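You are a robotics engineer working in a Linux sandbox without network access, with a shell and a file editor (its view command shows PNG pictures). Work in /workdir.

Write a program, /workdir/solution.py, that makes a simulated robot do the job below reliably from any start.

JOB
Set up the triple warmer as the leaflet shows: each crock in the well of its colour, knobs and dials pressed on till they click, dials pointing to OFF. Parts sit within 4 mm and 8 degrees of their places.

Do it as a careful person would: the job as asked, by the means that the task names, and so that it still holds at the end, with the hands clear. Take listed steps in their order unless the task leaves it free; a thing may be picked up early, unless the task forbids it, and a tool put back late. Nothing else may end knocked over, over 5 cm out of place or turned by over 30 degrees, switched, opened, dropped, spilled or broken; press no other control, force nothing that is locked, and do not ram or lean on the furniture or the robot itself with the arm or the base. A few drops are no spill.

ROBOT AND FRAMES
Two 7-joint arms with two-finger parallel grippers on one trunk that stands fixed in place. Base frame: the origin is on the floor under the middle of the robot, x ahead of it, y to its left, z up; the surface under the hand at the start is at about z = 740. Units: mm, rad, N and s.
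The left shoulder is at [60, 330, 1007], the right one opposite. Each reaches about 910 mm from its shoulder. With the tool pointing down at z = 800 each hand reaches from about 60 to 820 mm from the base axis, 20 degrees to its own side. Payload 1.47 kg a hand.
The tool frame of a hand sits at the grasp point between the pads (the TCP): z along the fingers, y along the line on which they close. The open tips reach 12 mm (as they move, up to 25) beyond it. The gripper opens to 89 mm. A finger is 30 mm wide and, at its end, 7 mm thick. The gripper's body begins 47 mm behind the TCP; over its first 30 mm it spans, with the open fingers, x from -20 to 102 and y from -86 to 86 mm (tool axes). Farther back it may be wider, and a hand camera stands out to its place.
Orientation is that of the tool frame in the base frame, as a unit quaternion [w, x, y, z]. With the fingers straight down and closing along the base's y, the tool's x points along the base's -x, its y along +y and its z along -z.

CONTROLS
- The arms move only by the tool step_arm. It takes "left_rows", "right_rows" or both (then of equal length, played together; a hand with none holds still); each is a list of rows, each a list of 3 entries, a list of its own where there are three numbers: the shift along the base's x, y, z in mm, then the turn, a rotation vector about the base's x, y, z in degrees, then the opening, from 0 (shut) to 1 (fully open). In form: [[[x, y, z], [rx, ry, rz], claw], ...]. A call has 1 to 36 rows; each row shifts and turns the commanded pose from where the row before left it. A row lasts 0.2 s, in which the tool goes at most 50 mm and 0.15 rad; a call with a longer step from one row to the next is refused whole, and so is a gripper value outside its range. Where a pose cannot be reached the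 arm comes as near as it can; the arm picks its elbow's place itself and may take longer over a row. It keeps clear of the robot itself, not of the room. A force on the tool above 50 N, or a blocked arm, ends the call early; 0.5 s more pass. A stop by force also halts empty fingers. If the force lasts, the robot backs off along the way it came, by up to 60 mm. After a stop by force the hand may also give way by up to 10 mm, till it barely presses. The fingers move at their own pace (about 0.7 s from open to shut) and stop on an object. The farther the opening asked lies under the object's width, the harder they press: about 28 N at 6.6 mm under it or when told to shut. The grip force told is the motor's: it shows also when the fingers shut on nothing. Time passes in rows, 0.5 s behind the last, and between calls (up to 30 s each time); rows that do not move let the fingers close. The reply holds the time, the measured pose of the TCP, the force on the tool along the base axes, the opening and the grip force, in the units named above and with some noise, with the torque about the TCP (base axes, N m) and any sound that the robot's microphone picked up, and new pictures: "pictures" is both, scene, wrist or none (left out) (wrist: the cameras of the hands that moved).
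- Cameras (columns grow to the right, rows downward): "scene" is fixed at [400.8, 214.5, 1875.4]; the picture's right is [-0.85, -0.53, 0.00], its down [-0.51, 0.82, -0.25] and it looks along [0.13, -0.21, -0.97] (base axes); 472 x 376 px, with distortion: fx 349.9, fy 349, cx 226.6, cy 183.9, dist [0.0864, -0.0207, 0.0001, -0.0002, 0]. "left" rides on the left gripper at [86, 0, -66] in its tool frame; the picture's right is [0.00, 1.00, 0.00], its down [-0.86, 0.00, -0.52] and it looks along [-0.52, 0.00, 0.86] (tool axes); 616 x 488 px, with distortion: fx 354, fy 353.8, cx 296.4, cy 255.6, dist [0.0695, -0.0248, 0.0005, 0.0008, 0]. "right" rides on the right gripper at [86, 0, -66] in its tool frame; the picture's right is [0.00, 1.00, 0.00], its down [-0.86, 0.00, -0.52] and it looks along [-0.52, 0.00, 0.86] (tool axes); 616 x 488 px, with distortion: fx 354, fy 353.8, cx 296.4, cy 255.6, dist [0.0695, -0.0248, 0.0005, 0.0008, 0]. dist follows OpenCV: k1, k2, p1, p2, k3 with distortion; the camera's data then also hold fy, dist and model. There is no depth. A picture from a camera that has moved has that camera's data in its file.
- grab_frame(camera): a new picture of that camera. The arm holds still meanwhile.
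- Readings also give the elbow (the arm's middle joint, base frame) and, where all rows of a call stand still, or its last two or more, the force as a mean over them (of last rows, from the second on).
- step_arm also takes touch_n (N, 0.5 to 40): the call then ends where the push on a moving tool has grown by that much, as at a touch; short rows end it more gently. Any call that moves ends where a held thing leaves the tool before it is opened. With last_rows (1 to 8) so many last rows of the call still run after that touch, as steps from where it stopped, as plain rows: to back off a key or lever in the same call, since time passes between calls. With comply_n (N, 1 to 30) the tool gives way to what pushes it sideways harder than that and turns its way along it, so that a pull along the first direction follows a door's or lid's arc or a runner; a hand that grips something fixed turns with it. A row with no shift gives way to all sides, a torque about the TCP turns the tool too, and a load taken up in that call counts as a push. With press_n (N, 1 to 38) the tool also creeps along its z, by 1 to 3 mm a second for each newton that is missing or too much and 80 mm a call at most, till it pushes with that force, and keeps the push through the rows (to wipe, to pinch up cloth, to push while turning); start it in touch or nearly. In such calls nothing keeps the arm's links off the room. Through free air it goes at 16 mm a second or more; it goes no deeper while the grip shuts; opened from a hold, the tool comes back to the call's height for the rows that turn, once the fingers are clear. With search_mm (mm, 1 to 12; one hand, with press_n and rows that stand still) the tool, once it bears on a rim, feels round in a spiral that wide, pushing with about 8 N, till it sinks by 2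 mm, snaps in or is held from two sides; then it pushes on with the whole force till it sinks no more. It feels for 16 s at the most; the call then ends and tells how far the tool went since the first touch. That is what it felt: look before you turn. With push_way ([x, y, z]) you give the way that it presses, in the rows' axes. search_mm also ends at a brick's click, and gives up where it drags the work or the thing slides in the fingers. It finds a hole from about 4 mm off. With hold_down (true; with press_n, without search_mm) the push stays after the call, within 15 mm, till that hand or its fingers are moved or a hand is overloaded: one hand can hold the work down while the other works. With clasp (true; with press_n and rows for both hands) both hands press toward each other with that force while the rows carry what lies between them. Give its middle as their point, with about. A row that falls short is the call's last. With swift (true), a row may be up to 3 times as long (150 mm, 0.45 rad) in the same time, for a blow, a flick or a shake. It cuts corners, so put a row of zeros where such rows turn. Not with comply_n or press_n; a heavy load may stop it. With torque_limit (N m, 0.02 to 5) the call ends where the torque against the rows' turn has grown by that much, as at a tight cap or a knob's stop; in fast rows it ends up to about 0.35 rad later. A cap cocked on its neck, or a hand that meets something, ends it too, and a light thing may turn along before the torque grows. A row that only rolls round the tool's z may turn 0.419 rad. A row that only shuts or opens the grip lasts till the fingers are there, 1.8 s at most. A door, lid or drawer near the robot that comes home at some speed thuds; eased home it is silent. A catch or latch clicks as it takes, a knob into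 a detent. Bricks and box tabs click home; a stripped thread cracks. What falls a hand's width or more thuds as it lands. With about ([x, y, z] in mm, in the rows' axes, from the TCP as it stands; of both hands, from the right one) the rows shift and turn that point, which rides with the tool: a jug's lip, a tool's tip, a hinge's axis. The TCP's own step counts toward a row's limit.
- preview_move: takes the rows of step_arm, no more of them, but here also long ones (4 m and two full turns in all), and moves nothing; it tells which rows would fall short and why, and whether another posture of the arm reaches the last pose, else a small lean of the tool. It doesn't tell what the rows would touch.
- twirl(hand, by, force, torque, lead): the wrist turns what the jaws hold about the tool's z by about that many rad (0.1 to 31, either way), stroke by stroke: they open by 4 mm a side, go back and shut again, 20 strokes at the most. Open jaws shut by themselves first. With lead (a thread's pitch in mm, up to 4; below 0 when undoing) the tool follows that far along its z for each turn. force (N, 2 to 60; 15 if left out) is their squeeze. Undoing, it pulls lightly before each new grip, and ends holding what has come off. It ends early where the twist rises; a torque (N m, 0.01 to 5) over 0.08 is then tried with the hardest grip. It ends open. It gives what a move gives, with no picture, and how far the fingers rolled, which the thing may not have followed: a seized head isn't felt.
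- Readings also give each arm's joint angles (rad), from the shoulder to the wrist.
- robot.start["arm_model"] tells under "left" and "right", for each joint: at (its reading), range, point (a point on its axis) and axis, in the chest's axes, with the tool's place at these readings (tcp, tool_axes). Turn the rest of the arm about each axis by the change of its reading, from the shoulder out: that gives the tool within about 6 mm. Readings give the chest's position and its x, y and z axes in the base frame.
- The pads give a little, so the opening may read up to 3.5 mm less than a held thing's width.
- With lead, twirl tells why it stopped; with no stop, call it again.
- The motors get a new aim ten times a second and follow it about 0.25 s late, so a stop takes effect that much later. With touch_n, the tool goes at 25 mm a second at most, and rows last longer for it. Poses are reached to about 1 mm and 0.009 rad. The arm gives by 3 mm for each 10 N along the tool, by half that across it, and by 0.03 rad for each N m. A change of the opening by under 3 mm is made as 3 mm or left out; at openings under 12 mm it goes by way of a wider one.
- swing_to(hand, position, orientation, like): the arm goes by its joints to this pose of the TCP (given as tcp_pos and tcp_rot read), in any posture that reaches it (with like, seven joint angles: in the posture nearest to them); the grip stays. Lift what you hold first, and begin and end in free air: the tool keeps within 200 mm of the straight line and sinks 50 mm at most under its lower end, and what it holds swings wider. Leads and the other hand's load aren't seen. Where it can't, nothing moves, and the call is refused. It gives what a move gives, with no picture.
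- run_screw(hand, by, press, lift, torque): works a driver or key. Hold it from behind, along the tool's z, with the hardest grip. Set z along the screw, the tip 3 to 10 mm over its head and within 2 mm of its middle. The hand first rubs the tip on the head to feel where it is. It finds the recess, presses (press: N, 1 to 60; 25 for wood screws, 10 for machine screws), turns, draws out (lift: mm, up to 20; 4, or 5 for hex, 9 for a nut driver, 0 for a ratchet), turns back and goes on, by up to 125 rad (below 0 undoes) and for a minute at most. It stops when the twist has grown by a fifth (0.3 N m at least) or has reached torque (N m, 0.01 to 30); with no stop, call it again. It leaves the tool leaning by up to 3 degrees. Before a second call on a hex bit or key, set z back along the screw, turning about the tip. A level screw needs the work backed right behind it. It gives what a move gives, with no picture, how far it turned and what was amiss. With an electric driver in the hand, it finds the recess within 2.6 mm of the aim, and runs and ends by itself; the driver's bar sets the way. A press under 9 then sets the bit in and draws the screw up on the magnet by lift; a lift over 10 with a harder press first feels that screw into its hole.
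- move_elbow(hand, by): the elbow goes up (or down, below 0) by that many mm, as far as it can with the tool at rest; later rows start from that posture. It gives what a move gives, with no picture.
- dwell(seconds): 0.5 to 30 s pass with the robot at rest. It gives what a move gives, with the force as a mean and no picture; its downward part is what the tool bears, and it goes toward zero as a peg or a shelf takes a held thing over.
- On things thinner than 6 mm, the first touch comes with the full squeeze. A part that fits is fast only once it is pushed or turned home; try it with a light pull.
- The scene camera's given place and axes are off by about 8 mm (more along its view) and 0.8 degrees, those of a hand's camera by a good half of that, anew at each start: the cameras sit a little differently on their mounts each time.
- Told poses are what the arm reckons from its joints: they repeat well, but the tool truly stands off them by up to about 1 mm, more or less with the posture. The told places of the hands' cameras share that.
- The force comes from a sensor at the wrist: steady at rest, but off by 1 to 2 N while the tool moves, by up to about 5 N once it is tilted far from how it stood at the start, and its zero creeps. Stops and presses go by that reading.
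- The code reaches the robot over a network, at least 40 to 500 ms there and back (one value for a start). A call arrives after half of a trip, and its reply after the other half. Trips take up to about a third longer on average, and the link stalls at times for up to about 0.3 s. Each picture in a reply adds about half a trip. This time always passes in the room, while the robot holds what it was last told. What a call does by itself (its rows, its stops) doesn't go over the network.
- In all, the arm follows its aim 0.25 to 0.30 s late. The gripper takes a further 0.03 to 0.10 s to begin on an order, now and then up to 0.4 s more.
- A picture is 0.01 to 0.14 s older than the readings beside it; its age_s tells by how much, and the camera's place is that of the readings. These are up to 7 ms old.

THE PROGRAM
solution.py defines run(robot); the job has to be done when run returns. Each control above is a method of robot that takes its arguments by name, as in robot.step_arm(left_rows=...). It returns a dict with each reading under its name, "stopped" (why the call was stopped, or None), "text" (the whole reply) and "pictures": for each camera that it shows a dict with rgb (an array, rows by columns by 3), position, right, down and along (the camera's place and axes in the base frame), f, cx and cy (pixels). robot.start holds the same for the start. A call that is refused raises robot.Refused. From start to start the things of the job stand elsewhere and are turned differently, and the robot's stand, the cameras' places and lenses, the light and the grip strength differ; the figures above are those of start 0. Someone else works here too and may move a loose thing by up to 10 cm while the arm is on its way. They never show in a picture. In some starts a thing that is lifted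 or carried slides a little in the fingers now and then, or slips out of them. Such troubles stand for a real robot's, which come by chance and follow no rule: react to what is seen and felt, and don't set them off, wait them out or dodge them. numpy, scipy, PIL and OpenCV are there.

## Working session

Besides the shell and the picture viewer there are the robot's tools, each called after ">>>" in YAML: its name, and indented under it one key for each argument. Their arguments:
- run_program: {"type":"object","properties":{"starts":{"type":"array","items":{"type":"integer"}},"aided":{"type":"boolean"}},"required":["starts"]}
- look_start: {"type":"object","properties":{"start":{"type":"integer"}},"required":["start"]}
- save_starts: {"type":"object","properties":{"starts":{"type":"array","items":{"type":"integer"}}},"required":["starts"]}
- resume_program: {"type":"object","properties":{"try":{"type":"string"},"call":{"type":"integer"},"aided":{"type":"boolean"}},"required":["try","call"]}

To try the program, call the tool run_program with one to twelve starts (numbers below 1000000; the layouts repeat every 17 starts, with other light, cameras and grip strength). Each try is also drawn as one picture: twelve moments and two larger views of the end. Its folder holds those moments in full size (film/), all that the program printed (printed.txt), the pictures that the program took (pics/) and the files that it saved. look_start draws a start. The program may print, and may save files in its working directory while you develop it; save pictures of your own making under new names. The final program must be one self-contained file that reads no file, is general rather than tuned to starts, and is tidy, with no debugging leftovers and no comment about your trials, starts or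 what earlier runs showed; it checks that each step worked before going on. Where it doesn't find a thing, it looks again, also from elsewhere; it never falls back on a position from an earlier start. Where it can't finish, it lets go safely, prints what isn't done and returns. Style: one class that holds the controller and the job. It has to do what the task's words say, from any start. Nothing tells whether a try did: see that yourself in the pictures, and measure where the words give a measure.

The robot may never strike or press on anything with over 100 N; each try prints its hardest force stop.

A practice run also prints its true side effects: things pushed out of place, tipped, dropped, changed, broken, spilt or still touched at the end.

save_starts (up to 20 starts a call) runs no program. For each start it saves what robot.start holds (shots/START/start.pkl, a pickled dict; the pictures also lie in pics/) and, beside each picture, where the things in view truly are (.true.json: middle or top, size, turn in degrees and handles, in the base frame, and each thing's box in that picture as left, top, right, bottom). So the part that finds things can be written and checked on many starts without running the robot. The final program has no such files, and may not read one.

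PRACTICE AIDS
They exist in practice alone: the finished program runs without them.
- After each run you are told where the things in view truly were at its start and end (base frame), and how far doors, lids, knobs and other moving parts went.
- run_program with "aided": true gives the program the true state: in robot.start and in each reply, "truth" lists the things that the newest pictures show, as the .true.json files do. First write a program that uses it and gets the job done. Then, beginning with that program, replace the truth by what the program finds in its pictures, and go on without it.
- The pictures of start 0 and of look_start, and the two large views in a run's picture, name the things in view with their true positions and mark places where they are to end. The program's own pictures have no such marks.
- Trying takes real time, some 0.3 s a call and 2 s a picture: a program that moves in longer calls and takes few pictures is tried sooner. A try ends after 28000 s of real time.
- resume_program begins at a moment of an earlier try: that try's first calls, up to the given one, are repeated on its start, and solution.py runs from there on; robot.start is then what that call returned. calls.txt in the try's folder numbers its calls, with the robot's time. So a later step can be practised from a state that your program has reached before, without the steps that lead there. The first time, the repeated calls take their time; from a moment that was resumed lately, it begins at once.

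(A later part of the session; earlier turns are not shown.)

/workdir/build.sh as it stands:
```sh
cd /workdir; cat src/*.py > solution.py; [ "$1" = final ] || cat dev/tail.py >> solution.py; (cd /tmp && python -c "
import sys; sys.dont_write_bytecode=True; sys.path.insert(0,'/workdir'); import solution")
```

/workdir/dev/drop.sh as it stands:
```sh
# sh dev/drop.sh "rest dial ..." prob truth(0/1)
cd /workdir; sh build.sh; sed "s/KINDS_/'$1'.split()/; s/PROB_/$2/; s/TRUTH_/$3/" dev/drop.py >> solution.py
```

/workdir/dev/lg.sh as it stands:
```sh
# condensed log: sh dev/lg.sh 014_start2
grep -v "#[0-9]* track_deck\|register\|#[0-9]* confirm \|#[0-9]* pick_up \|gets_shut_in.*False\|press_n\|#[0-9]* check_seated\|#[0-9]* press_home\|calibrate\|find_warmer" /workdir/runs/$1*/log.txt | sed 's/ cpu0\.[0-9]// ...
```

```bash
cd /workdir && sh dev/lg.sh 047_start168 230 | grep -A14 "^#217" | head -24; echo; sh dev/lg.sh 047_start167 230 | grep -A22 "^#525 plan_relay" | head -30; for r in 026 029 030 031; do echo $r $(cat runs/${r}_*/log.txt | grep -c DROP) $(cat runs/${r}_*/printed.txt | grep -c "is set up"); done
```

```text
#217 locate dial<454.2 407.7 740.8 t0.2 h-125> [view68 view69] -> True 
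#217 plan_seating dial<454.2 407.7 740.8 t0.2 h-125> red dial -> move(left c11.0 lean50 w31 sp14 pick<459.2 399.6 773.5 t130.2 h122> put<492.2 70.9 841.3 t130.0 h-23>) 
   REFUSED swing_to it found no way there; nothing moved
   REFUSED swing_to it found no way there; nothing moved
   REFUSED swing_to it found no way there; nothing moved
#231 see_load view71 ->  held [-18.1  -0.5 -26.2] lean 49.2 roll 0.2 spin 107.5
#233 see_load view72 ->  held [-19.6  -0.6 -29. ] lean 42.3 roll 0.2 spin 106.9
   #236 T4 <497.4 68.7 848.4 t137.7 h-23> F [ 1.  -0.2 -0.4] op 30.7 stop6
   sits_in [view73] True [ 0.7  0.3  0.   0.   0.  -0.1] 0.57
   #244 T3 <495.5 76.5 853.8 t172.2 h-61> F [ 0.  -0.1  0.6] op 0.0 stop6
   sits_in [view75] True [ 0.2  0.2  0.   0.   0.  -0.1] 0.48
#254 locate crock<357.3 352.0 750.7 t0.0 h1> [view76 view77] -> True 
#254 plan_seating crock<357.3 352.0 750.7 t0.0 h1> green crock -> move(left c1.0 lean0 w16 sp14 pick<400.1 359.5 831.0 t180.0 h-80> put<551.2 -142.7 842.5 t180.0 h45>) 
#264 see_load view79 ->  held [ -0.8 -43.  -79.4] lean -1.7 roll -0.5 spin 82.0
#266 see_load view80 ->  held [ -0.5 -41.5 -81.3] lean -1.6 roll -0.7 spin 82.3
   #269 T4 <554.0 -142.6 844.8 t178.2 h45> F [ 0.4 -0.2 -1.5] op 13.7 stop23

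#525 plan_relay knob<858.3 -251.7 751.9 t76.2 h83> -> move(right c9.8 lean70 w30 sp6 pick<846.1 -234.8 775.6 t150.7 h85> put<500.1 -398.3 779.1 t122.0 h90>)  cpu4.1
#536 see_load view141 ->  held [-14.1   0.3 -26.4] lean 71.7 roll -0.2 spin 58.5
   #537 T5 <500.4 -397.7 815.7 t121.3 h90> F [-0.3  0.   0.9] op 0.0 stopped in row 5 (right hand): the held thing left the tool; 
!! set_down the knob slipped out of the fingers
#547 comb knob [view142 view143 view144 view145 view146] [ 500.4 -397.7  815.7] -> [knob<437.4 -490.5 751.8 t78.2 h101> s0.63 knob<443.6 -466.2 743.7 t45.5 h-147> s0.40]  cpu8.5
#553 locate knob<436.7 -489.9 751.5 t76.0 h100> [view147 view148 view149] -> True 
#553 find_again knob<436.7 -489.9 751.5 t76.0 h100> ->   cpu10.3
#559 locate knob<436.2 -489.9 751.3 t77.4 h99> [view150 view151 view152] -> True 
#559 plan_seating knob<436.2 -489.9 751.3 t77.9 h100> green knob ->  
#559 plan_relay knob<436.2 -489.9 751.3 t77.9 h100> -> move(right c2.4 lean40 w30 sp14 pick<433.8 -463.8 773.0 t142.1 h95> put<494.2 -228.9 785.0 t152.0 h-60>)  cpu5.1
#568 see_load view154 ->  held [ -6.6  -0.3 -33. ] lean 40.6 roll 0.2 spin 0.9
   #570 T3 <493.7 -226.9 783.5 t151.2 h-60> F [ 0.7  0.1 -0.2] op 29.6 stop8
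#572 set_down <494.2 -228.9 785.0 t152.0 h-60> ->  
#579 locate knob<497.2 -236.8 749.5 t0.0 h-0> [view155 view156 view157] -> True 
#579 plan_seating knob<497.5 -236.8 749.6 t1.2 h-0> green knob -> move(right c0.2 lean-10 w30 sp14 pick<498.8 -236.9 783.4 t171.2 h-5> put<668.6 -81.8 877.9 t170.0 h-92>) 
#588 see_load view159 ->  held [  3.7  -0.6 -32. ] lean -7.3 roll 0.2 spin 4.9
#590 see_load view160 ->  held [  3.5  -0.3 -32. ] lean -5.2 roll 0.2 spin 4.9
   #593 T4 <669.3 -78.2 878.6 t174.9 h-92> F [ 0.2 -0.3  0.7] op 29.6 stop9
   sits_in [view161] True [  0.6  -0.1   0.   -0.   -0.  131.2] 0.49
   #601 T3 <679.1 -74.9 899.2 t171.6 h18> F [ 0.4 -0.5  1. ] op 0.0 stop6
   sits_in [view163] True [ -0.6  -0.9   0.   -0.    0.  131.2] 0.53
#611 locate cup<413.0 10.0 739.9 t0.0 h-0> [view164 view165] -> True 
#611 plan_seating cup<413.0 10.0 739.9 t0.0 h-0> cup -> move(right c0.0 lean0 w34 sp14 pick<413.0 10.0 799.2 t180.0 h12> put<591.5 -18.8 842.5 t180.0 h105>) 
026 0 12
029 0 11
030 0 12
031 0 10
```

```bash
cd /workdir && for r in $(ls runs | cut -d_ -f1 | uniq); do n=$(cat runs/${r}_*/log.txt 2>/dev/null| grep -c DROP); [ $n -gt 0 ] && echo $r drops $n ok $(cat runs/${r}_*/printed.txt | grep -c "is set up") of $(ls -d runs/${r}_* | wc -l); done; for r in 036 040 046 047; do cat runs/${r}_*/printed.txt | grep slipped | sort | uniq -c | tr '\n' ';'; echo; done; df -h /workdir | tail -1
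```

```text
      2 Setback: the crock slipped out of the fingers;
      1 Setback: the crock slipped out of the fingers;      1 Setback: the knob slipped out of the fingers;      1 Setback: the rest slipped out of the fingers;
      1 Setback: the crock slipped out of the fingers;      1 Setback: the cup slipped out of the fingers;      5 Setback: the lid slipped out of the fingers;
      1 Setback: the dial slipped out of the fingers;      1 Setback: the knob slipped out of the fingers;      1 Setback: the lid slipped out of the fingers;      2 Setback: the rest slipped out of the fingers;
/dev/vda        252G   13G   69G  16% /
```

```bash
cd /workdir && sh dev/drop.sh "rest dial crock lid knob cup" 0.5 0
```

```text
(no output)
```

>>> run_program:
  starts: [161,163,165,166,168,170]
  aided: true

```text
start 161: the program ran to its end; ended at 1430 s after 802 calls; force stops 0; side effects: none; picture: runs/049_start161/film.png
truly, at the start (base frame, mm): triple warmer middle [625.0, 96.0, 780.0], turned -84.0 degrees; small red crock middle [565.0, 380.0, 787.0], turned -91.0 degrees; small lid middle [526.0, -362.0, 763.0], turned -60.0 degrees; lid rest middle [438.0, 208.0, 792.0], turned -90.0 degrees; small cream crock middle [696.0, 498.0, 787.0], turned -100.0 degrees; small lid middle [470.0, -186.0, 764.0], turned -142.0 degrees; lid rest middle [438.0, 123.0, 792.0], turned -90.0 degrees; small green crock middle [412.0, 477.0, 787.0], turned -125.0 degrees; small lid middle [726.0, -332.0, 762.0], turned -145.0 degrees; lid rest middle [438.0, 38.0, 792.0], turned -90.0 degrees; spoon cup middle [376.0, 110.0, 771.0], turned 124.0 degrees; lid knob middle [734.0, -191.0, 753.0], turned 29.0 degrees; grey dial middle [574.0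, 476.0, 759.0], turned 96.0 degrees; lid knob middle [367.0, -129.0, 753.0], turned 165.0 degrees; grey dial middle [386.0, 307.0, 749.0], turned -138.0 degrees; lid knob middle [621.0, -389.0, 753.0], turned 105.0 degrees
truly, at the end (base frame, mm): triple warmer middle [625.0, 96.0, 780.0], turned -84.0 degrees; small red crock middle [625.0, 217.0, 799.0], turned -9.0 degrees; small lid middle [650.0, -23.0, 844.0], turned 76.0 degrees; lid rest middle [693.0, 224.0, 830.0], turned -83.0 degrees; small cream crock middle [638.0, 98.0, 799.0], turned -113.0 degrees; small lid middle [624.0, 216.0, 844.0], turned 178.0 degrees; lid rest middle [706.0, 105.0, 830.0], turned -84.0 degrees; small green crock middle [651.0, -22.0, 799.0], turned 61.0 degrees; small lid middle [637.0, 97.0, 844.0], turned -84.0 degrees; lid rest middle [722.0, -13.0, 831.0], turned -84.0 degrees; spoon cup middle [570.0, 29.0, 814.0], turned -138.0 degrees; lid knob middle [624.0, 216.0, 858.0], turned 23.0 degrees; grey dial middle [543.0, 208.0, 817.0], turned -83.0 degrees; lid knob middle [637.0, 97.0, 858.0], turned -141.0 degrees; grey dial middle [570.0, -31.0, 817.0], turned -85.0 degrees; lid knob middle [650.0, -23.0, 858.0], turned 53.0 degrees
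Setback: dropped rest
Setback: dropped dial
Setback: the dial isn't where it was
Setback: dropped dial
Setback: dropped crock
Setback: dropped crock
Setback: dropped lid
Setback: dropped lid
The warmer is set up.

start 163: the program ran to its end; ended at 3832 s after 1804 calls; force stops 0; side effects: none; picture: runs/049_start163/film.png
truly, at the start (base frame, mm): triple warmer middle [619.0, 45.0, 780.0], turned -88.0 degrees; small red crock middle [535.0, 319.0, 787.0], turned -89.0 degrees; small lid middle [405.0, -287.0, 764.0], turned 140.0 degrees; lid rest middle [435.0, 167.0, 792.0], turned -90.0 degrees; small cream crock middle [663.0, 503.0, 785.0], turned 32.0 degrees; small lid middle [555.0, -242.0, 764.0], turned -90.0 degrees; lid rest middle [435.0, 82.0, 792.0], turned -90.0 degrees; small green crock middle [382.0, 355.0, 787.0], turned -142.0 degrees; small lid middle [760.0, -337.0, 759.0], turned -43.0 degrees; lid rest middle [435.0, -3.0, 792.0], turned -90.0 degrees; spoon cup middle [459.0, -184.0, 767.0], turned -178.0 degrees; lid knob middle [651.0, -380.0, 763.0], turned 150.0 degrees; grey dial middle [446.0, 244.0, 756.0], turned -164.0 degrees; lid knob middle [596.0, -422.0, 753.0], turned -79.0 degrees; grey dial middle [639.0, 336.0, 759.0], turned -166.0 degrees; lid knob middle [706.0, -215.0, 763.0], turned 30.0 degrees
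truly, at the end (base frame, mm): triple warmer middle [523.0, 79.0, 780.0], turned -60.0 degrees; small red crock middle [473.0, 190.0, 799.0], turned -159.0 degrees; small lid middle [592.0, -18.0, 844.0], turned 12.0 degrees; lid rest middle [534.0, 225.0, 831.0], turned -60.0 degrees; small cream crock middle [354.0, 551.0, 788.0], turned -179.0 degrees; small lid middle [472.0, 191.0, 844.0], turned 118.0 degrees; lid rest middle [591.0, 119.0, 831.0], turned -60.0 degrees; small green crock middle [593.0, -18.0, 799.0], turned 6.0 degrees; small lid middle [760.0, -337.0, 759.0], turned -43.0 degrees; lid rest middle [656.0, 18.0, 831.0], turned 120.0 degrees; spoon cup middle [500.0, -4.0, 814.0], turned 166.0 degrees; lid knob middle [492.0, -451.0, 753.0], turned -121.0 degrees; grey dial middle [540.0, 61.0, 771.0], turned -93.0 degrees; lid knob middle [592.0, -18.0, 858.0], turned 117.0 degrees; grey dial middle [524.0, -59.0, 817.0], turned -61.0 degrees; lid knob middle [472.0, 191.0, 858.0], turned -76.0 degrees
Setback: dropped rest
Setback: dropped rest
Setback: the dial isn't where it was
Setback: the dial wasn't found again
Setback: the warmer isn't where it was
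Setback: the dial has moved
Setback: the dial isn't where it was
Setback: the fingers met something on the way to the dial
Setback: the fingers met something on the way to the dial
Setback: the fingers met something on the way to the dial
Setback: the fingers met something on the way to the dial
Setback: the fingers met something on the way to the dial
Setback: the fingers met something on the way to the dial
Setback: the fingers met something on the way to the dial
Setback: the fingers met something on the way to the dial
Setback: the fingers met something on the way to the dial
Setback: the fingers met something on the way to the dial
Setback: the fingers met something on the way to the dial
Setback: dropped dial
Setback: the fingers met something on the way to the dial
Setback: the fingers met something on the way to the dial
Setback: the dial isn't where it was
Setback: the fingers met something on the way to the dial
Setback: the fingers met something on the way to the dial
Setback: the fingers met something on the way to the dial
Setback: the fingers met something on the way to the dial
Setback: dropped crock
Setback: something lies where the crock was to go
Setback: dropped crock
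Setback: the crock isn't where it was
Setback: the crock wasn't found again
Setback: dropped crock
Setback: the crock wasn't found again
Setback: dropped lid
Setback: dropped lid
Setback: dropped knob
Setback: dropped knob
Setback: dropped knob
Setback: dropped cup
Not done: cream dial, red dial, cream crock, cream lid, cream knob

start 165: the program ran to its end; ended at 3873 s after 1818 calls; force stops 1, the hardest at 50 N; side effects: none; picture: runs/049_start165/film.png
truly, at the start (base frame, mm): triple warmer middle [705.0, 42.0, 780.0], turned -90.0 degrees; small red crock middle [636.0, 318.0, 787.0], turned -88.0 degrees; small lid middle [528.0, -387.0, 764.0], turned -93.0 degrees; lid rest middle [525.0, 145.0, 792.0], turned -93.0 degrees; small cream crock middle [824.0, 346.0, 784.0], turned -75.0 degrees; small lid middle [639.0, -251.0, 764.0], turned -93.0 degrees; lid rest middle [521.0, 60.0, 792.0], turned -93.0 degrees; small green crock middle [484.0, 416.0, 787.0], turned 28.0 degrees; small lid middle [760.0, -407.0, 764.0], turned 72.0 degrees; lid rest middle [517.0, -25.0, 792.0], turned -93.0 degrees; spoon cup middle [617.0, -399.0, 781.0], turned 129.0 degrees; lid knob middle [746.0, -306.0, 763.0], turned 34.0 degrees; grey dial middle [629.0, 517.0, 749.0], turned 23.0 degrees; lid knob middle [860.0, -215.0, 753.0], turned -137.0 degrees; grey dial middle [492.0, 313.0, 759.0], turned -149.0 degrees; lid knob middle [753.0, -193.0, 763.0], turned -16.0 degrees
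truly, at the end (base frame, mm): triple warmer middle [705.0, 42.0, 780.0], turned -90.0 degrees; small red crock middle [718.0, 161.0, 799.0], turned -157.0 degrees; small lid middle [716.0, -78.0, 844.0], turned -145.0 degrees; lid rest middle [581.0, -87.0, 743.0], turned 0.0 degrees; small cream crock middle [718.0, 42.0, 799.0], turned 173.0 degrees; small lid middle [717.0, 161.0, 844.0], turned -118.0 degrees; lid rest middle [579.0, 88.0, 749.0], turned -177.0 degrees; small green crock middle [717.0, -78.0, 799.0], turned -58.0 degrees; small lid middle [717.0, 43.0, 844.0], turned 141.0 degrees; lid rest middle [787.0, -77.0, 830.0], turned -90.0 degrees; spoon cup middle [643.0, -18.0, 814.0], turned 54.0 degrees; lid knob middle [716.0, -78.0, 858.0], turned -162.0 degrees; grey dial middle [636.0, 161.0, 817.0], turned -91.0 degrees; lid knob middle [717.0, 43.0, 858.0], turned -2.0 degrees; grey dial middle [636.0, 41.0, 817.0], turned -90.0 degrees; lid knob middle [717.0, 161.0, 858.0], turned -35.0 degrees
Setback: dropped rest
Setback: the rest isn't where it was
Setback: dropped rest
Setback: the rest isn't where it was
Setback: there is no way to take the rest
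Setback: there is no way to take the rest
Setback: there is no way to take the rest
Setback: the rest isn't where it was
Setback: there is no way to take the rest
Setback: there is no way to take the rest
Setback: there is no way to take the rest
Setback: there is no way to take the rest
Setback: the rest isn't where it was
Setback: there is no way to take the rest
Setback: the rest isn't where it was
Setback: the rest isn't where it was
Setback: there is no way to take the rest
Setback: the rest isn't where it was
Setback: the rest isn't where it was
Setback: there is no way to take the rest
Setback: dropped dial
Setback: dropped dial
Setback: dropped dial
Setback: dropped crock
Setback: the crock wasn't found again
Setback: dropped crock
Setback: the cream crock doesn't go in
Setback: the crock isn't where it was
Setback: the crock wasn't found again
Setback: dropped crock
Setback: dropped lid
Setback: dropped knob
Setback: dropped knob
Setback: dropped knob
Setback: dropped cup
Not done: cream rest, red rest

start 166: the program ran to its end; ended at 1922 s after 1073 calls; force stops 1, the hardest at 50 N; side effects: none; picture: runs/049_start166/film.png
truly, at the start (base frame, mm): triple warmer middle [505.0, -8.0, 780.0], turned -90.0 degrees; small red crock middle [463.0, 277.0, 787.0], turned -90.0 degrees; small lid middle [328.0, -389.0, 764.0], turned -173.0 degrees; lid rest middle [322.0, 105.0, 792.0], turned -91.0 degrees; small cream crock middle [560.0, 414.0, 787.0], turned 83.0 degrees; small lid middle [464.0, -521.0, 759.0], turned -175.0 degrees; lid rest middle [320.0, 20.0, 792.0], turned -91.0 degrees; small green crock middle [341.0, 359.0, 787.0], turned 87.0 degrees; small lid middle [653.0, -454.0, 760.0], turned -117.0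 degrees; lid rest middle [319.0, -65.0, 792.0], turned -91.0 degrees; spoon cup middle [283.0, -181.0, 781.0], turned -127.0 degrees; lid knob middle [425.0, -360.0, 763.0], turned 125.0 degrees; grey dial middle [557.0, 281.0, 759.0], turned 33.0 degrees; lid knob middle [442.0, -296.0, 763.0], turned -121.0 degrees; grey dial middle [431.0, 461.0, 749.0], turned 40.0 degrees; lid knob middle [522.0, -257.0, 763.0], turned -30.0 degrees
truly, at the end (base frame, mm): triple warmer middle [505.0, -8.0, 780.0], turned -90.0 degrees; small red crock middle [518.0, 112.0, 799.0], turned -41.0 degrees; small lid middle [517.0, 111.0, 844.0], turned 134.0 degrees; lid rest middle [584.0, -7.0, 831.0], turned -90.0 degrees; small cream crock middle [518.0, -8.0, 799.0], turned 158.0 degrees; small lid middle [516.0, -130.0, 844.0], turned -138.0 degrees; lid rest middle [586.0, 113.0, 830.0], turned 90.0 degrees; small green crock middle [517.0, -129.0, 799.0], turned -160.0 degrees; small lid middle [517.0, -8.0, 844.0], turned -40.0 degrees; lid rest middle [586.0, -128.0, 830.0], turned -90.0 degrees; spoon cup middle [443.0, -68.0, 814.0], turned 14.0 degrees; lid knob middle [516.0, -130.0, 858.0], turned -121.0 degrees; grey dial middle [436.0, -8.0, 817.0], turned -90.0 degrees; lid knob middle [517.0, -8.0, 858.0], turned -28.0 degrees; grey dial middle [436.0, 112.0, 817.0], turned -91.0 degrees; lid knob middle [517.0, 111.0, 858.0], turned 134.0 degrees
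Setback: dropped dial
Setback: dropped rest
Setback: the rest isn't where it was
Setback: the rest isn't where it was
Setback: dropped dial
Setback: dropped crock
Setback: dropped lid
Setback: the fingers met something on the way to the lid
Setback: the lid isn't where it was
Setback: dropped knob
Setback: the knob isn't where it was
Setback: dropped knob
Setback: the knob isn't where it was
Setback: dropped cup
The warmer is set up.

start 168: the program ran to its end; ended at 5974 s after 2865 calls; force stops 0; side effects: tw dial on the floor; picture: runs/049_start168/film.png
truly, at the start (base frame, mm): triple warmer middle [570.0, -54.0, 780.0], turned -90.0 degrees; small red crock middle [501.0, 215.0, 787.0], turned 160.0 degrees; small lid middle [337.0, -460.0, 764.0], turned 19.0 degrees; lid rest middle [405.0, 63.0, 792.0], turned -96.0 degrees; small cream crock middle [665.0, 353.0, 787.0], turned -108.0 degrees; small lid middle [451.0, -320.0, 764.0], turned 89.0 degrees; lid rest middle [396.0, -21.0, 792.0], turned -96.0 degrees; small green crock middle [358.0, 352.0, 787.0], turned -170.0 degrees; small lid middle [660.0, -325.0, 761.0], turned 85.0 degrees; lid rest middle [387.0, -106.0, 792.0], turned -96.0 degrees; spoon cup middle [332.0, -262.0, 763.0], turned 169.0 degrees; lid knob middle [373.0, -365.0, 763.0], turned -100.0 degrees; grey dial middle [385.0, 232.0, 759.0], turned 36.0 degrees; lid knob middle [298.0, -289.0, 754.0], turned -120.0 degrees; grey dial middle [455.0, 408.0, 749.0], turned 55.0 degrees; lid knob middle [568.0, -546.0, 753.0], turned -69.0 degrees
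truly, at the end (base frame, mm): triple warmer middle [571.0, -54.0, 780.0], turned -90.0 degrees; small red crock middle [578.0, 183.0, 787.0], turned -180.0 degrees; small lid middle [337.0, -460.0, 764.0], turned 19.0 degrees; lid rest middle [585.0, 62.0, 779.0], turned -172.0 degrees; small cream crock middle [583.0, -54.0, 799.0], turned -30.0 degrees; small lid middle [582.0, -176.0, 844.0], turned 67.0 degrees; lid rest middle [652.0, -55.0, 830.0], turned -90.0 degrees; small green crock middle [583.0, -176.0, 799.0], turned 19.0 degrees; small lid middle [583.0, -54.0, 844.0], turned -176.0 degrees; lid rest middle [653.0, -174.0, 831.0], turned -90.0 degrees; spoon cup middle [508.0, -114.0, 814.0], turned 123.0 degrees; lid knob middle [582.0, -176.0, 858.0], turned -125.0 degrees; grey dial middle [501.0, -174.0, 817.0], turned -87.0 degrees; lid knob middle [583.0, -54.0, 858.0], turned 169.0 degrees; lid knob middle [568.0, -546.0, 753.0], turned -69.0 degrees; grey dial middle [502.0, -54.0, 817.0], turned -90.0 degrees
Setback: dropped rest
Setback: the rest isn't where it was
Setback: the rest isn't where it was
Setback: the rest isn't where it was
Setback: the rest wasn't found again
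Setback: the rest isn't where it was
Setback: the rest has moved
Setback: the rest isn't where it was
Setback: dropped dial
Setback: the dial isn't where it was
Setback: the dial wasn't found again
Setback: the dial isn't where it was
Setback: the dial isn't where it was
Setback: the dial isn't where it was
Setback: dropped crock
Setback: dropped crock
Setback: the fingers didn't close on the crock as they should
Setback: the crock isn't where it was
Setback: dropped crock
Setback: the red crock doesn't go in
Setback: the red crock doesn't go in
Setback: the red crock doesn't go in
Setback: the red crock doesn't go in
Setback: the red crock doesn't go in
Setback: the red crock doesn't go in
Setback: the red crock doesn't go in
Setback: the red crock doesn't go in
Setback: the crock slipped out of the fingers
Setback: the red crock doesn't go in
Setback: the red crock doesn't go in
Setback: the red crock doesn't go in
Setback: the red crock doesn't go in
Setback: the red crock doesn't go in
Setback: the red crock doesn't go in
Setback: dropped lid
Setback: dropped lid
Setback: dropped knob
Not done: red rest, red dial, red crock, red lid, red knob

start 170: the program ran to its end; ended at 4608 s after 2688 calls; force stops 0; side effects: none; picture: runs/049_start170/film.png
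truly, at the start (base frame, mm): triple warmer middle [650.0, -117.0, 780.0], turned -92.0 degrees; small red crock middle [612.0, 184.0, 787.0], turned -93.0 degrees; small lid middle [465.0, -503.0, 764.0], turned 25.0 degrees; lid rest middle [485.0, 17.0, 792.0], turned -90.0 degrees; small cream crock middle [813.0, 241.0, 783.0], turned -118.0 degrees; small lid middle [605.0, -392.0, 764.0], turned -90.0 degrees; lid rest middle [485.0, -68.0, 792.0], turned -90.0 degrees; small green crock middle [496.0, 341.0, 787.0], turned -28.0 degrees; small lid middle [762.0, -460.0, 764.0], turned 74.0 degrees; lid rest middle [485.0, -153.0, 792.0], turned -90.0 degrees; spoon cup middle [426.0, -296.0, 771.0], turned -13.0 degrees; lid knob middle [647.0, -601.0, 753.0], turned -158.0 degrees; grey dial middle [415.0, 94.0, 749.0], turned -77.0 degrees; lid knob middle [591.0, -603.0, 753.0], turned 102.0 degrees; grey dial middle [594.0, 347.0, 759.0], turned -176.0 degrees; lid knob middle [685.0, -338.0, 763.0], turned 10.0 degrees
truly, at the end (base frame, mm): triple warmer middle [642.0, -111.0, 780.0], turned -93.0 degrees; small red crock middle [661.0, 8.0, 799.0], turned -37.0 degrees; small lid middle [646.0, -232.0, 844.0], turned 1.0 degrees; lid rest middle [725.0, -114.0, 831.0], turned -93.0 degrees; small cream crock middle [453.0, -649.0, 777.0], turned -2.0 degrees; small lid middle [649.0, -420.0, 765.0], turned 82.0 degrees; lid rest middle [653.0, -109.0, 779.0], turned -149.0 degrees; small green crock middle [648.0, -231.0, 799.0], turned 108.0 degrees; small lid middle [660.0, 7.0, 844.0], turned 140.0 degrees; lid rest middle [715.0, -234.0, 831.0], turned 87.0 degrees; spoon cup middle [577.0, -169.0, 814.0], turned -98.0 degrees; lid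 knob middle [646.0, -232.0, 858.0], turned -160.0 degrees; grey dial middle [578.0, 12.0, 817.0], turned -93.0 degrees; lid knob middle [591.0, -603.0, 753.0], turned 102.0 degrees; grey dial middle [573.0, -108.0, 817.0], turned -92.0 degrees; lid knob middle [660.0, 7.0, 858.0], turned -52.0 degrees
Setback: dropped rest
Setback: dropped rest
Setback: the rest isn't where it was
Setback: the warmer isn't where it was
Setback: the rest isn't where it was
Setback: the rest isn't where it was
Setback: the rest isn't where it was
Setback: the rest isn't where it was
Setback: the rest isn't where it was
Setback: the rest isn't where it was
Setback: the rest wasn't found again
Setback: dropped dial
Setback: the dial isn't where it was
Setback: dropped dial
Setback: dropped crock
Setback: the fingers met something on the way to the crock
Setback: the crock isn't where it was
Setback: dropped crock
Setback: the cream crock doesn't go in
Setback: the cream crock doesn't go in
Setback: the cream crock doesn't go in
Setback: the cream crock doesn't go in
Setback: the cream crock doesn't go in
Setback: the cream crock doesn't go in
Setback: the cream crock doesn't go in
Setback: the cream crock doesn't go in
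Setback: the cream crock doesn't go in
Setback: the cream crock doesn't go in
Setback: the cream crock doesn't go in
Setback: the cream crock doesn't go in
Setback: the cream crock doesn't go in
Setback: the cream crock doesn't go in
Setback: the cream crock doesn't go in
Setback: dropped lid
Setback: there is no way to take the lid
Setback: there is no way to take the lid
Setback: dropped lid
Setback: dropped lid
Not done: red rest, cream crock, cream lid, cream knob
```

```bash
cd /workdir && for r in 163 165 168 170; do echo == $r; grep -h "DROP\|FELL\|WRONG" runs/049_start$r/log.txt | cut -c1-170 | uniq | head -24; done
```

```text
== 163
DROP #72 rest f 0.00 from [435.5  -2.9 749. ] at [433.7  -3.1 896.5] end [433.8  -3.  896.3]
FELL rest c [436. -54. 774.] tilt 76 yaw -89.0 ftz [738.0, 811.0] deck [-186.  -95.  -33.] dist 51 [28, 29, 30, 31, 32]
DROP #161 rest f 0.00 from [435.6 166.9 749.7] at [435.8 166.9 898.6] end [435.7 167.  898.1]
FELL rest c [435. 113. 774.] tilt 76 yaw -89.0 ftz [738.0, 811.0] deck [-183.   72.  -34.] dist 54 [54, 55, 56, 57, 58]
FELL crock c [374. 391. 787.] tilt 0 yaw -143.0 ftz [750.0, 825.0] deck [-237.  351.  -22.] dist 36 [74, 75, 76, 77, 78]
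FELL crock c [527. 352. 787.] tilt 0 yaw -90.0 ftz [750.0, 825.0] deck [-85. 309. -22.] dist 34 [82, 83, 84, 85, 86]
FELL dial c [431. 261. 749.] tilt 0 yaw -158.0 ftz [740.0, 758.0] deck [-183.  220.  -60.] dist 222 [90, 91, 92, 93, 94]
FELL crock c [658. 534. 785.] tilt 12 yaw 31.0 ftz [734.0, 836.0] deck [ 50. 487. -24.] dist 31 [98, 99, 100, 101, 102]
FELL dial c [431. 261. 749.] tilt 0 yaw -158.0 ftz [740.0, 758.0] deck [-183.  220.  -60.] dist 257 [106, 107, 108, 109, 110]
FELL dial c [431. 261. 749.] tilt 0 yaw -158.0 ftz [740.0, 758.0] deck [-183.  220.  -60.] dist 23 [114, 115, 116, 117, 118]
FELL dial c [431. 261. 749.] tilt 0 yaw -158.0 ftz [740.0, 758.0] deck [ 10. 203. -59.] dist 228 [219, 220, 221, 222, 223]
FELL dial c [431. 261. 749.] tilt 0 yaw -158.0 ftz [740.0, 758.0] deck [ 10. 204. -60.] dist 23 [282, 283, 284, 285, 286]
DROP #797 dial f 0.86 from [432.5 261.5 740.4] at [458.9 129.6 976.7] end [461.7  59.2 920.2]
FELL dial c [540.  60. 771.] tilt 180 yaw -93.0 ftz [762.0, 780.0] deck [  4. -25. -38.] dist 78 [294, 295, 296, 297, 298]
FELL dial c [541.  63. 771.] tilt 180 yaw -96.0 ftz [762.0, 780.0] deck [  6. -23. -38.] dist 28 [317, 318, 319, 320, 321]
DROP #963 crock f 0.42 from [375.2 391.1 750.9] at [ 533.8  269.8 1001.2] end [ 565.3  185.5 1013.8]
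FELL crock c [533.  82. 835.] tilt 47 yaw 168.0 ftz [766.0, 903.0] deck [ 8. -3. 26.] dist 108 [345, 346, 347, 348, 349]
DROP #1068 crock f 0.56 from [659.7 526.5 748.9] at [620.8 215.2 982.5] end [586.8 134.9 999.1]
FELL crock c [664. 135. 787.] tilt 84 yaw 81.0 ftz [722.0, 852.0] deck [149. -22. -20.] dist 77 [374, 375, 376, 377, 378]
FELL crock c [354. 551. 788.] tilt 84 yaw -179.0 ftz [727.0, 848.0] deck [ 89. 493. -19.] dist 3 [390, 391, 392, 393, 394]
DROP #1242 crock f 0.76 from [528.2 352.4 750.5] at [ 436.7  270.5 1042.8] end [487.1 222.7 990.1]
FELL crock c [354. 551. 788.] tilt 84 yaw -179.0 ftz [727.0, 848.0] deck [ 89. 493. -19.] dist 354 [444, 445, 446, 447, 448]
FELL crock c [354. 551. 788.] tilt 84 yaw -179.0 ftz [727.0, 848.0] deck [ 91. 493. -21.] dist 3 [459, 460, 461, 462, 463]
DROP #1412 lid f 0.52 from [ 555.6 -241.8  749.6] at [572.6 -86.7 947.9] end [560.   -6.3 944.2]
== 165
DROP #98 rest f 0.54 from [519.5  58.2 750.2] at [565.6  73.5 981.4] end [618.   72.5 962. ]
FELL rest c [585.  87. 749.] tilt 87 yaw -167.0 ftz [737.0, 760.0] deck [-118.   47.  -60.] dist 36 [34, 35, 36, 37, 38]
FELL rest c [583. 120. 749.] tilt 89 yaw -179.0 ftz [739.0, 759.0] deck [-120.   80.  -60.] dist 14 [53, 54, 55, 56, 57]
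DROP #182 rest f 0.38 from [523.4 144.1 750. ] at [572.  137.2 930.7] end [635.2 123.8 918. ]
FELL rest c [573. -26. 750.] tilt 86 yaw -21.0 ftz [736.0, 763.0] deck [-131.  -66.  -60.] dist 162 [65, 66, 67, 68, 69]
WRONG #219 rest [707.8 492.7 769.6] t73 [583.0, 120.0, 749.0] 89
FELL rest c [573. -26. 750.] tilt 86 yaw -21.0 ftz [736.0, 763.0] deck [-131.  -66.  -60.] dist 536 [85, 86, 87, 88, 89]
WRONG #258 rest [798.2 173.9 780.6] t89 [583.0, 120.0, 749.0] 89
WRONG #266 rest [798.3 170.8 780.5] t90 [583.0, 120.0, 749.0] 89
WRONG #274 rest [799.3 165.5 775.6] t87 [583.0, 120.0, 749.0] 89
WRONG #282 rest [798.6 164.6 780.1] t90 [583.0, 120.0, 749.0] 89
FELL rest c [578.  88. 749.] tilt 88 yaw -175.0 ftz [738.0, 760.0] deck [-125.   48.  -60.] dist 26 [115, 116, 117, 118, 119]
WRONG #327 rest [798.1 160.9 780.1] t89 [578.0, 88.0, 749.0] 88
WRONG #335 rest [799.3 157.2 775. ] t88 [578.0, 88.0, 749.0] 88
WRONG #343 rest [798.4 158.6 780.2] t89 [578.0, 88.0, 749.0] 88
WRONG #351 rest [799.2 154.1 776. ] t89 [578.0, 88.0, 749.0] 88
FELL rest c [579.  88. 749.] tilt 89 yaw -177.0 ftz [739.0, 760.0] deck [-124.   48.  -60.] dist 154 [142, 143, 144, 145, 146]
WRONG #407 rest [800.3 155.1 771.1] t84 [579.0, 88.0, 749.0] 89
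FELL rest c [579.  88. 749.] tilt 89 yaw -177.0 ftz [739.0, 759.0] deck [-124.   48.  -60.] dist 231 [160, 161, 162, 163, 164]
WRONG #432 rest [800.4 155.8 770.1] t84 [579.0, 88.0, 749.0] 89
FELL rest c [579.  88. 749.] tilt 89 yaw -177.0 ftz [739.0, 759.0] deck [-124.   48.  -60.] dist 193 [171, 172, 173, 174, 175]
WRONG #464 rest [800.7 158.2 770. ] t83 [579.0, 88.0, 749.0] 89
FELL rest c [579.  88. 749.] tilt 89 yaw -177.0 ftz [739.0, 759.0] deck [-124.   48.  -60.] dist 233 [185, 186, 187, 188, 189]
FELL rest c [581. -87. 743.] tilt 90 yaw 0.0 ftz [740.0, 746.0] deck [-124. -127.  -67.] dist 31 [209, 210, 211, 212, 213]
== 168
DROP #122 rest f 0.80 from [403.4  62.9 749.9] at [577.6  46.5 935.3] end [651.2  65.2 936.5]
FELL rest c [583.  74. 788.] tilt 54 yaw -172.0 ftz [761.0, 816.0] deck [ 13. 128. -20.] dist 69 [40, 41, 42, 43, 44]
WRONG #264 rest [448.7 -10.  761.9] t91 [583.0, 74.0, 788.0] 54
FELL rest c [583.  74. 788.] tilt 54 yaw -172.0 ftz [761.0, 816.0] deck [ 13. 128. -20.] dist 158 [110, 111, 112, 113, 114]
WRONG #292 rest [ 439.7 -116.   765.9] t81 [650.0, -174.0, 831.0] 0
FELL rest c [583.  74. 788.] tilt 54 yaw -172.0 ftz [761.0, 816.0] deck [ 13. 128. -20.] dist 238 [124, 125, 126, 127, 128]
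WRONG #326 rest [ 576.9 -258.6  766.6] t81 [650.0, -174.0, 831.0] 0
WRONG #332 rest [ 568.  -260.3  767.4] t80 [650.0, -174.0, 831.0] 0
FELL rest c [583.  74. 788.] tilt 54 yaw -172.0 ftz [761.0, 816.0] deck [ 13. 128. -20.] dist 385 [145, 146, 147, 148, 149]
FELL rest c [583.  74. 788.] tilt 54 yaw -172.0 ftz [761.0, 816.0] deck [ 13. 128. -20.] dist 385 [211, 212, 213, 214, 215]
WRONG #530 rest [ 345.9 -128.5  771.8] t80 [583.0, 74.0, 788.0] 54
FELL rest c [583.  74. 788.] tilt 54 yaw -172.0 ftz [761.0, 816.0] deck [ 13. 128. -20.] dist 312 [234, 235, 236, 237, 238]
WRONG #653 rest [ 751.6 -162.1  759.7] t84 [650.0, -174.0, 831.0] 0
WRONG #661 rest [ 748.5 -158.3  758.2] t83 [650.0, -174.0, 831.0] 0
FELL rest c [583.  74. 788.] tilt 54 yaw -172.0 ftz [761.0, 816.0] deck [ 13. 128. -20.] dist 285 [297, 298, 299, 300, 301]
WRONG #715 rest [ 557.8 -259.5  764.7] t66 [650.0, -174.0, 831.0] 0
DROP #805 dial f 0.85 from [454.4 407.7 740.9] at [506.9  59.9 930.2] end [494.5  74.8 934. ]
FELL dial c [-411.  -58.   16.] tilt 90 yaw 94.0 ftz [-4.0, 35.0] deck [-980.  -11. -792.] dist 915 [340, 341, 342, 343, 344]
FELL dial c [-411.  -58.   16.] tilt 90 yaw 94.0 ftz [-4.0, 35.0] deck [-980.  -11. -792.] dist 814 [381, 382, 383, 384, 385]
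FELL dial c [-411.  -58.   16.] tilt 90 yaw 94.0 ftz [-4.0, 35.0] deck [-980.  -11. -792.] dist 814 [452, 453, 454, 455, 456]
FELL dial c [-411.  -58.   16.] tilt 90 yaw 94.0 ftz [-4.0, 35.0] deck [-980.  -11. -792.] dist 825 [463, 464, 465, 466, 467]
FELL dial c [-411.  -58.   16.] tilt 90 yaw 94.0 ftz [-4.0, 35.0] deck [-980.  -11. -792.] dist 810 [501, 502, 503, 504, 505]
DROP #1197 crock f 1.00 from [357.4 352.2 750.8] at [ 551.5 -142.3  936.1] end [ 550.6 -142.   934.4]
FELL crock c [ 590. -178.  830.] tilt 25 yaw -31.0 ftz [775.0, 886.0] deck [  22. -125.   21.] dist 53 [516, 517, 518, 519, 520]
== 170
DROP #72 rest f 0.00 from [ 484.4 -153.8  748.6] at [ 483.5 -152.9  896.6] end [ 483.5 -152.9  896.4]
FELL rest c [ 485. -208.  774.] tilt 76 yaw -89.0 ftz [738.0, 811.0] deck [-163.  -92.  -33.] dist 55 [28, 29, 30, 31, 32]
DROP #136 rest f 0.56 from [484.6 -68.7 748.8] at [597.4 -71.6 922.2] end [677.2 -94.4 932.4]
FELL rest c [ 652. -109.  780.] tilt 67 yaw -141.0 ftz [761.0, 799.0] deck [  3.  10. -27.] dist 29 [48, 49, 50, 51, 52]
WRONG #233 rest [536.4 -61.1 783.7] t95 [485.0, 17.0, 792.0] 0
FELL rest c [ 652. -109.  780.] tilt 67 yaw -141.0 ftz [761.0, 799.0] deck [  3.  10. -27.] dist 125 [96, 97, 98, 99, 100]
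WRONG #261 rest [541.  -44.6 783.5] t92 [485.0, 17.0, 792.0] 0
FELL rest c [ 652. -109.  780.] tilt 67 yaw -141.0 ftz [761.0, 799.0] deck [ 10.   4. -28.] dist 128 [120, 121, 122, 123, 124]
WRONG #324 rest [540.8 -43.9 780.2] t94 [486.0, 18.0, 793.0] 0
FELL rest c [ 652. -109.  780.] tilt 67 yaw -141.0 ftz [761.0, 799.0] deck [ 10.   4. -28.] dist 129 [131, 132, 133, 134, 135]
WRONG #418 rest [536.9 -58.  764.5] t86 [486.0, 18.0, 793.0] 0
FELL rest c [ 652. -109.  780.] tilt 67 yaw -141.0 ftz [761.0, 799.0] deck [ 10.   4. -28.] dist 126 [175, 176, 177, 178, 179]
WRONG #444 rest [537.2 -63.7 768.7] t82 [486.0, 18.0, 793.0] 0
FELL rest c [ 652. -109.  780.] tilt 67 yaw -141.0 ftz [761.0, 799.0] deck [ 10.   4. -28.] dist 123 [186, 187, 188, 189, 190]
WRONG #466 rest [533.3 -62.1 768.8] t79 [486.0, 18.0, 793.0] 0
WRONG #502 rest [537.2 -60.2 769.3] t79 [652.0, -109.0, 780.0] 67
WRONG #514 rest [536.9 -52.9 765.8] t80 [652.0, -109.0, 780.0] 67
FELL rest c [ 652. -109.  780.] tilt 67 yaw -141.0 ftz [761.0, 799.0] deck [ 10.   5. -28.] dist 131 [212, 213, 214, 215, 216]
WRONG #542 rest [533.7 -43.3 764.3] t87 [652.0, -109.0, 780.0] 67
FELL rest c [ 652. -109.  780.] tilt 67 yaw -141.0 ftz [761.0, 799.0] deck [ 10.   5. -28.] dist 135 [223, 224, 225, 226, 227]
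DROP #702 dial f 0.40 from [415.   93.3 740.1] at [492.9  -3.3 851.9] end [531.6 -79.2 868.6]
FELL dial c [526. -80. 766.] tilt 90 yaw 3.0 ftz [748.0, 783.0] deck [-117.   29.  -42.] dist 6 [289, 290, 291, 292, 293]
FELL dial c [526. -80. 766.] tilt 90 yaw 3.0 ftz [748.0, 783.0] deck [-117.   29.  -42.] dist 84 [306, 307, 308, 309, 310]
DROP #780 dial f 0.44 from [725.  123.6 750.6] at [707.6  40.4 934.6] end [679.7 -42.  922.3]
```

```bash
cd /workdir && sh build.sh final && grep -c "pickle\|_drop\|truth\|log.txt" solution.py; tail -4 solution.py
```

```text
0


def run(robot):
    WarmerSetup(robot).run()
```

>>> run_program:
  starts: [188]

```text
start 188: the program ran to its end; ended at 797 s after 545 calls; force stops 0; side effects: none; picture: runs/050_start188/film.png
truly, at the start (base frame, mm): triple warmer middle [505.0, -8.0, 780.0], turned -90.0 degrees; small red crock middle [454.0, 270.0, 787.0], turned -91.0 degrees; small lid middle [395.0, -455.0, 763.0], turned -44.0 degrees; lid rest middle [335.0, 117.0, 792.0], turned -90.0 degrees; small cream crock middle [601.0, 409.0, 787.0], turned -170.0 degrees; small lid middle [491.0, -277.0, 764.0], turned -85.0 degrees; lid rest middle [335.0, 32.0, 792.0], turned -90.0 degrees; small green crock middle [317.0, 351.0, 787.0], turned 26.0 degrees; small lid middle [606.0, -387.0, 764.0], turned -113.0 degrees; lid rest middle [335.0, -53.0, 792.0], turned -90.0 degrees; spoon cup middle [368.0, -132.0, 781.0], turned 38.0 degrees; lid knob middle [378.0, -298.0, 763.0], turned 71.0 degrees; grey dial middle [310.0, 240.0, 759.0], turned -62.0 degrees; lid knob middle [555.0, -482.0, 753.0], turned 146.0 degrees; grey dial middle [381.0, 472.0, 749.0], turned 144.0 degrees; lid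 knob middle [380.0, -246.0, 763.0], turned -40.0 degrees
truly, at the end (base frame, mm): triple warmer middle [505.0, -8.0, 780.0], turned -90.0 degrees; small red crock middle [519.0, 112.0, 799.0], turned -39.0 degrees; small lid middle [516.0, -128.0, 844.0], turned -87.0 degrees; lid rest middle [586.0, 112.0, 830.0], turned -90.0 degrees; small cream crock middle [518.0, -7.0, 799.0], turned -100.0 degrees; small lid middle [519.0, 111.0, 844.0], turned -133.0 degrees; lid rest middle [586.0, -7.0, 830.0], turned -89.0 degrees; small green crock middle [517.0, -129.0, 799.0], turned 143.0 degrees; small lid middle [517.0, -8.0, 844.0], turned -75.0 degrees; lid rest middle [587.0, -127.0, 830.0], turned -90.0 degrees; spoon cup middle [443.0, -68.0, 814.0], turned 176.0 degrees; lid knob middle [517.0, -8.0, 858.0], turned 4.0 degrees; grey dial middle [436.0, -128.0, 817.0], turned -89.0 degrees; lid knob middle [516.0, -128.0, 858.0], turned -163.0 degrees; grey dial middle [436.0, 112.0, 817.0], turned -92.0 degrees; lid knob middle [519.0, 111.0, 858.0], turned -52.0 degrees
Setback: the fingers didn't close on the lid as they should
Setback: the lid isn't where it was
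The warmer is set up.
```

```bash
cd /workdir && cmp solution.py runs/050_start188/solution.py && echo "same as tested" && wc -l solution.py && grep -nE "open\(|pickle|truth|import " solution.py
```

```text
same as tested
2180 solution.py
9:import contextlib
10:import functools
11:import itertools
12:from types import SimpleNamespace as Record
14:import cv2
15:import numpy as np
16:from numpy.lib.stride_tricks import sliding_window_view
17:from scipy.ndimage import maximum_filter
18:from scipy.spatial.transform import Rotation
1501:    def is_open(self, place):
```

View /workdir/runs/050_start188/film.png

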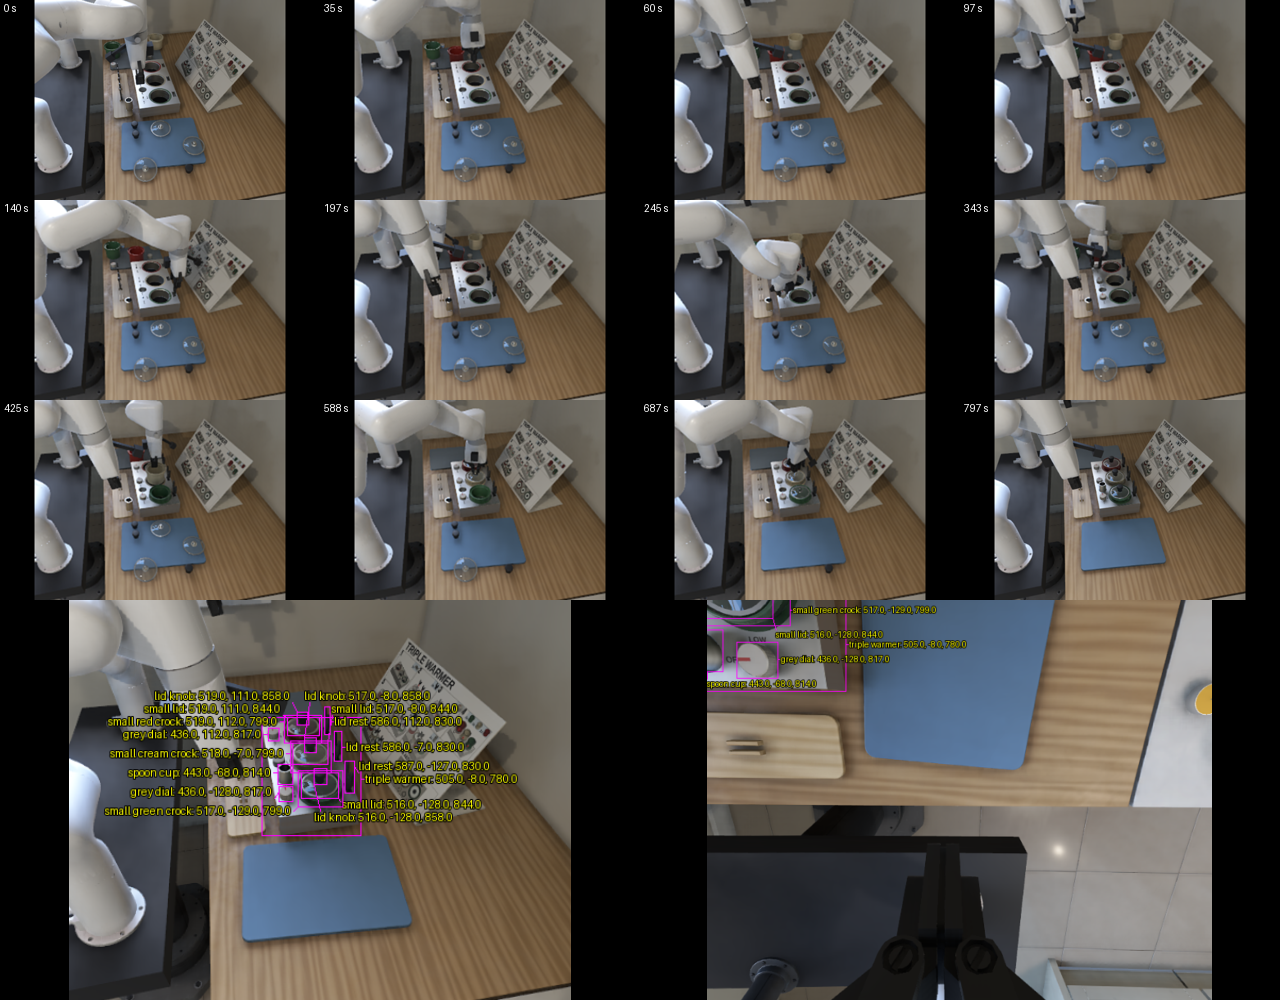

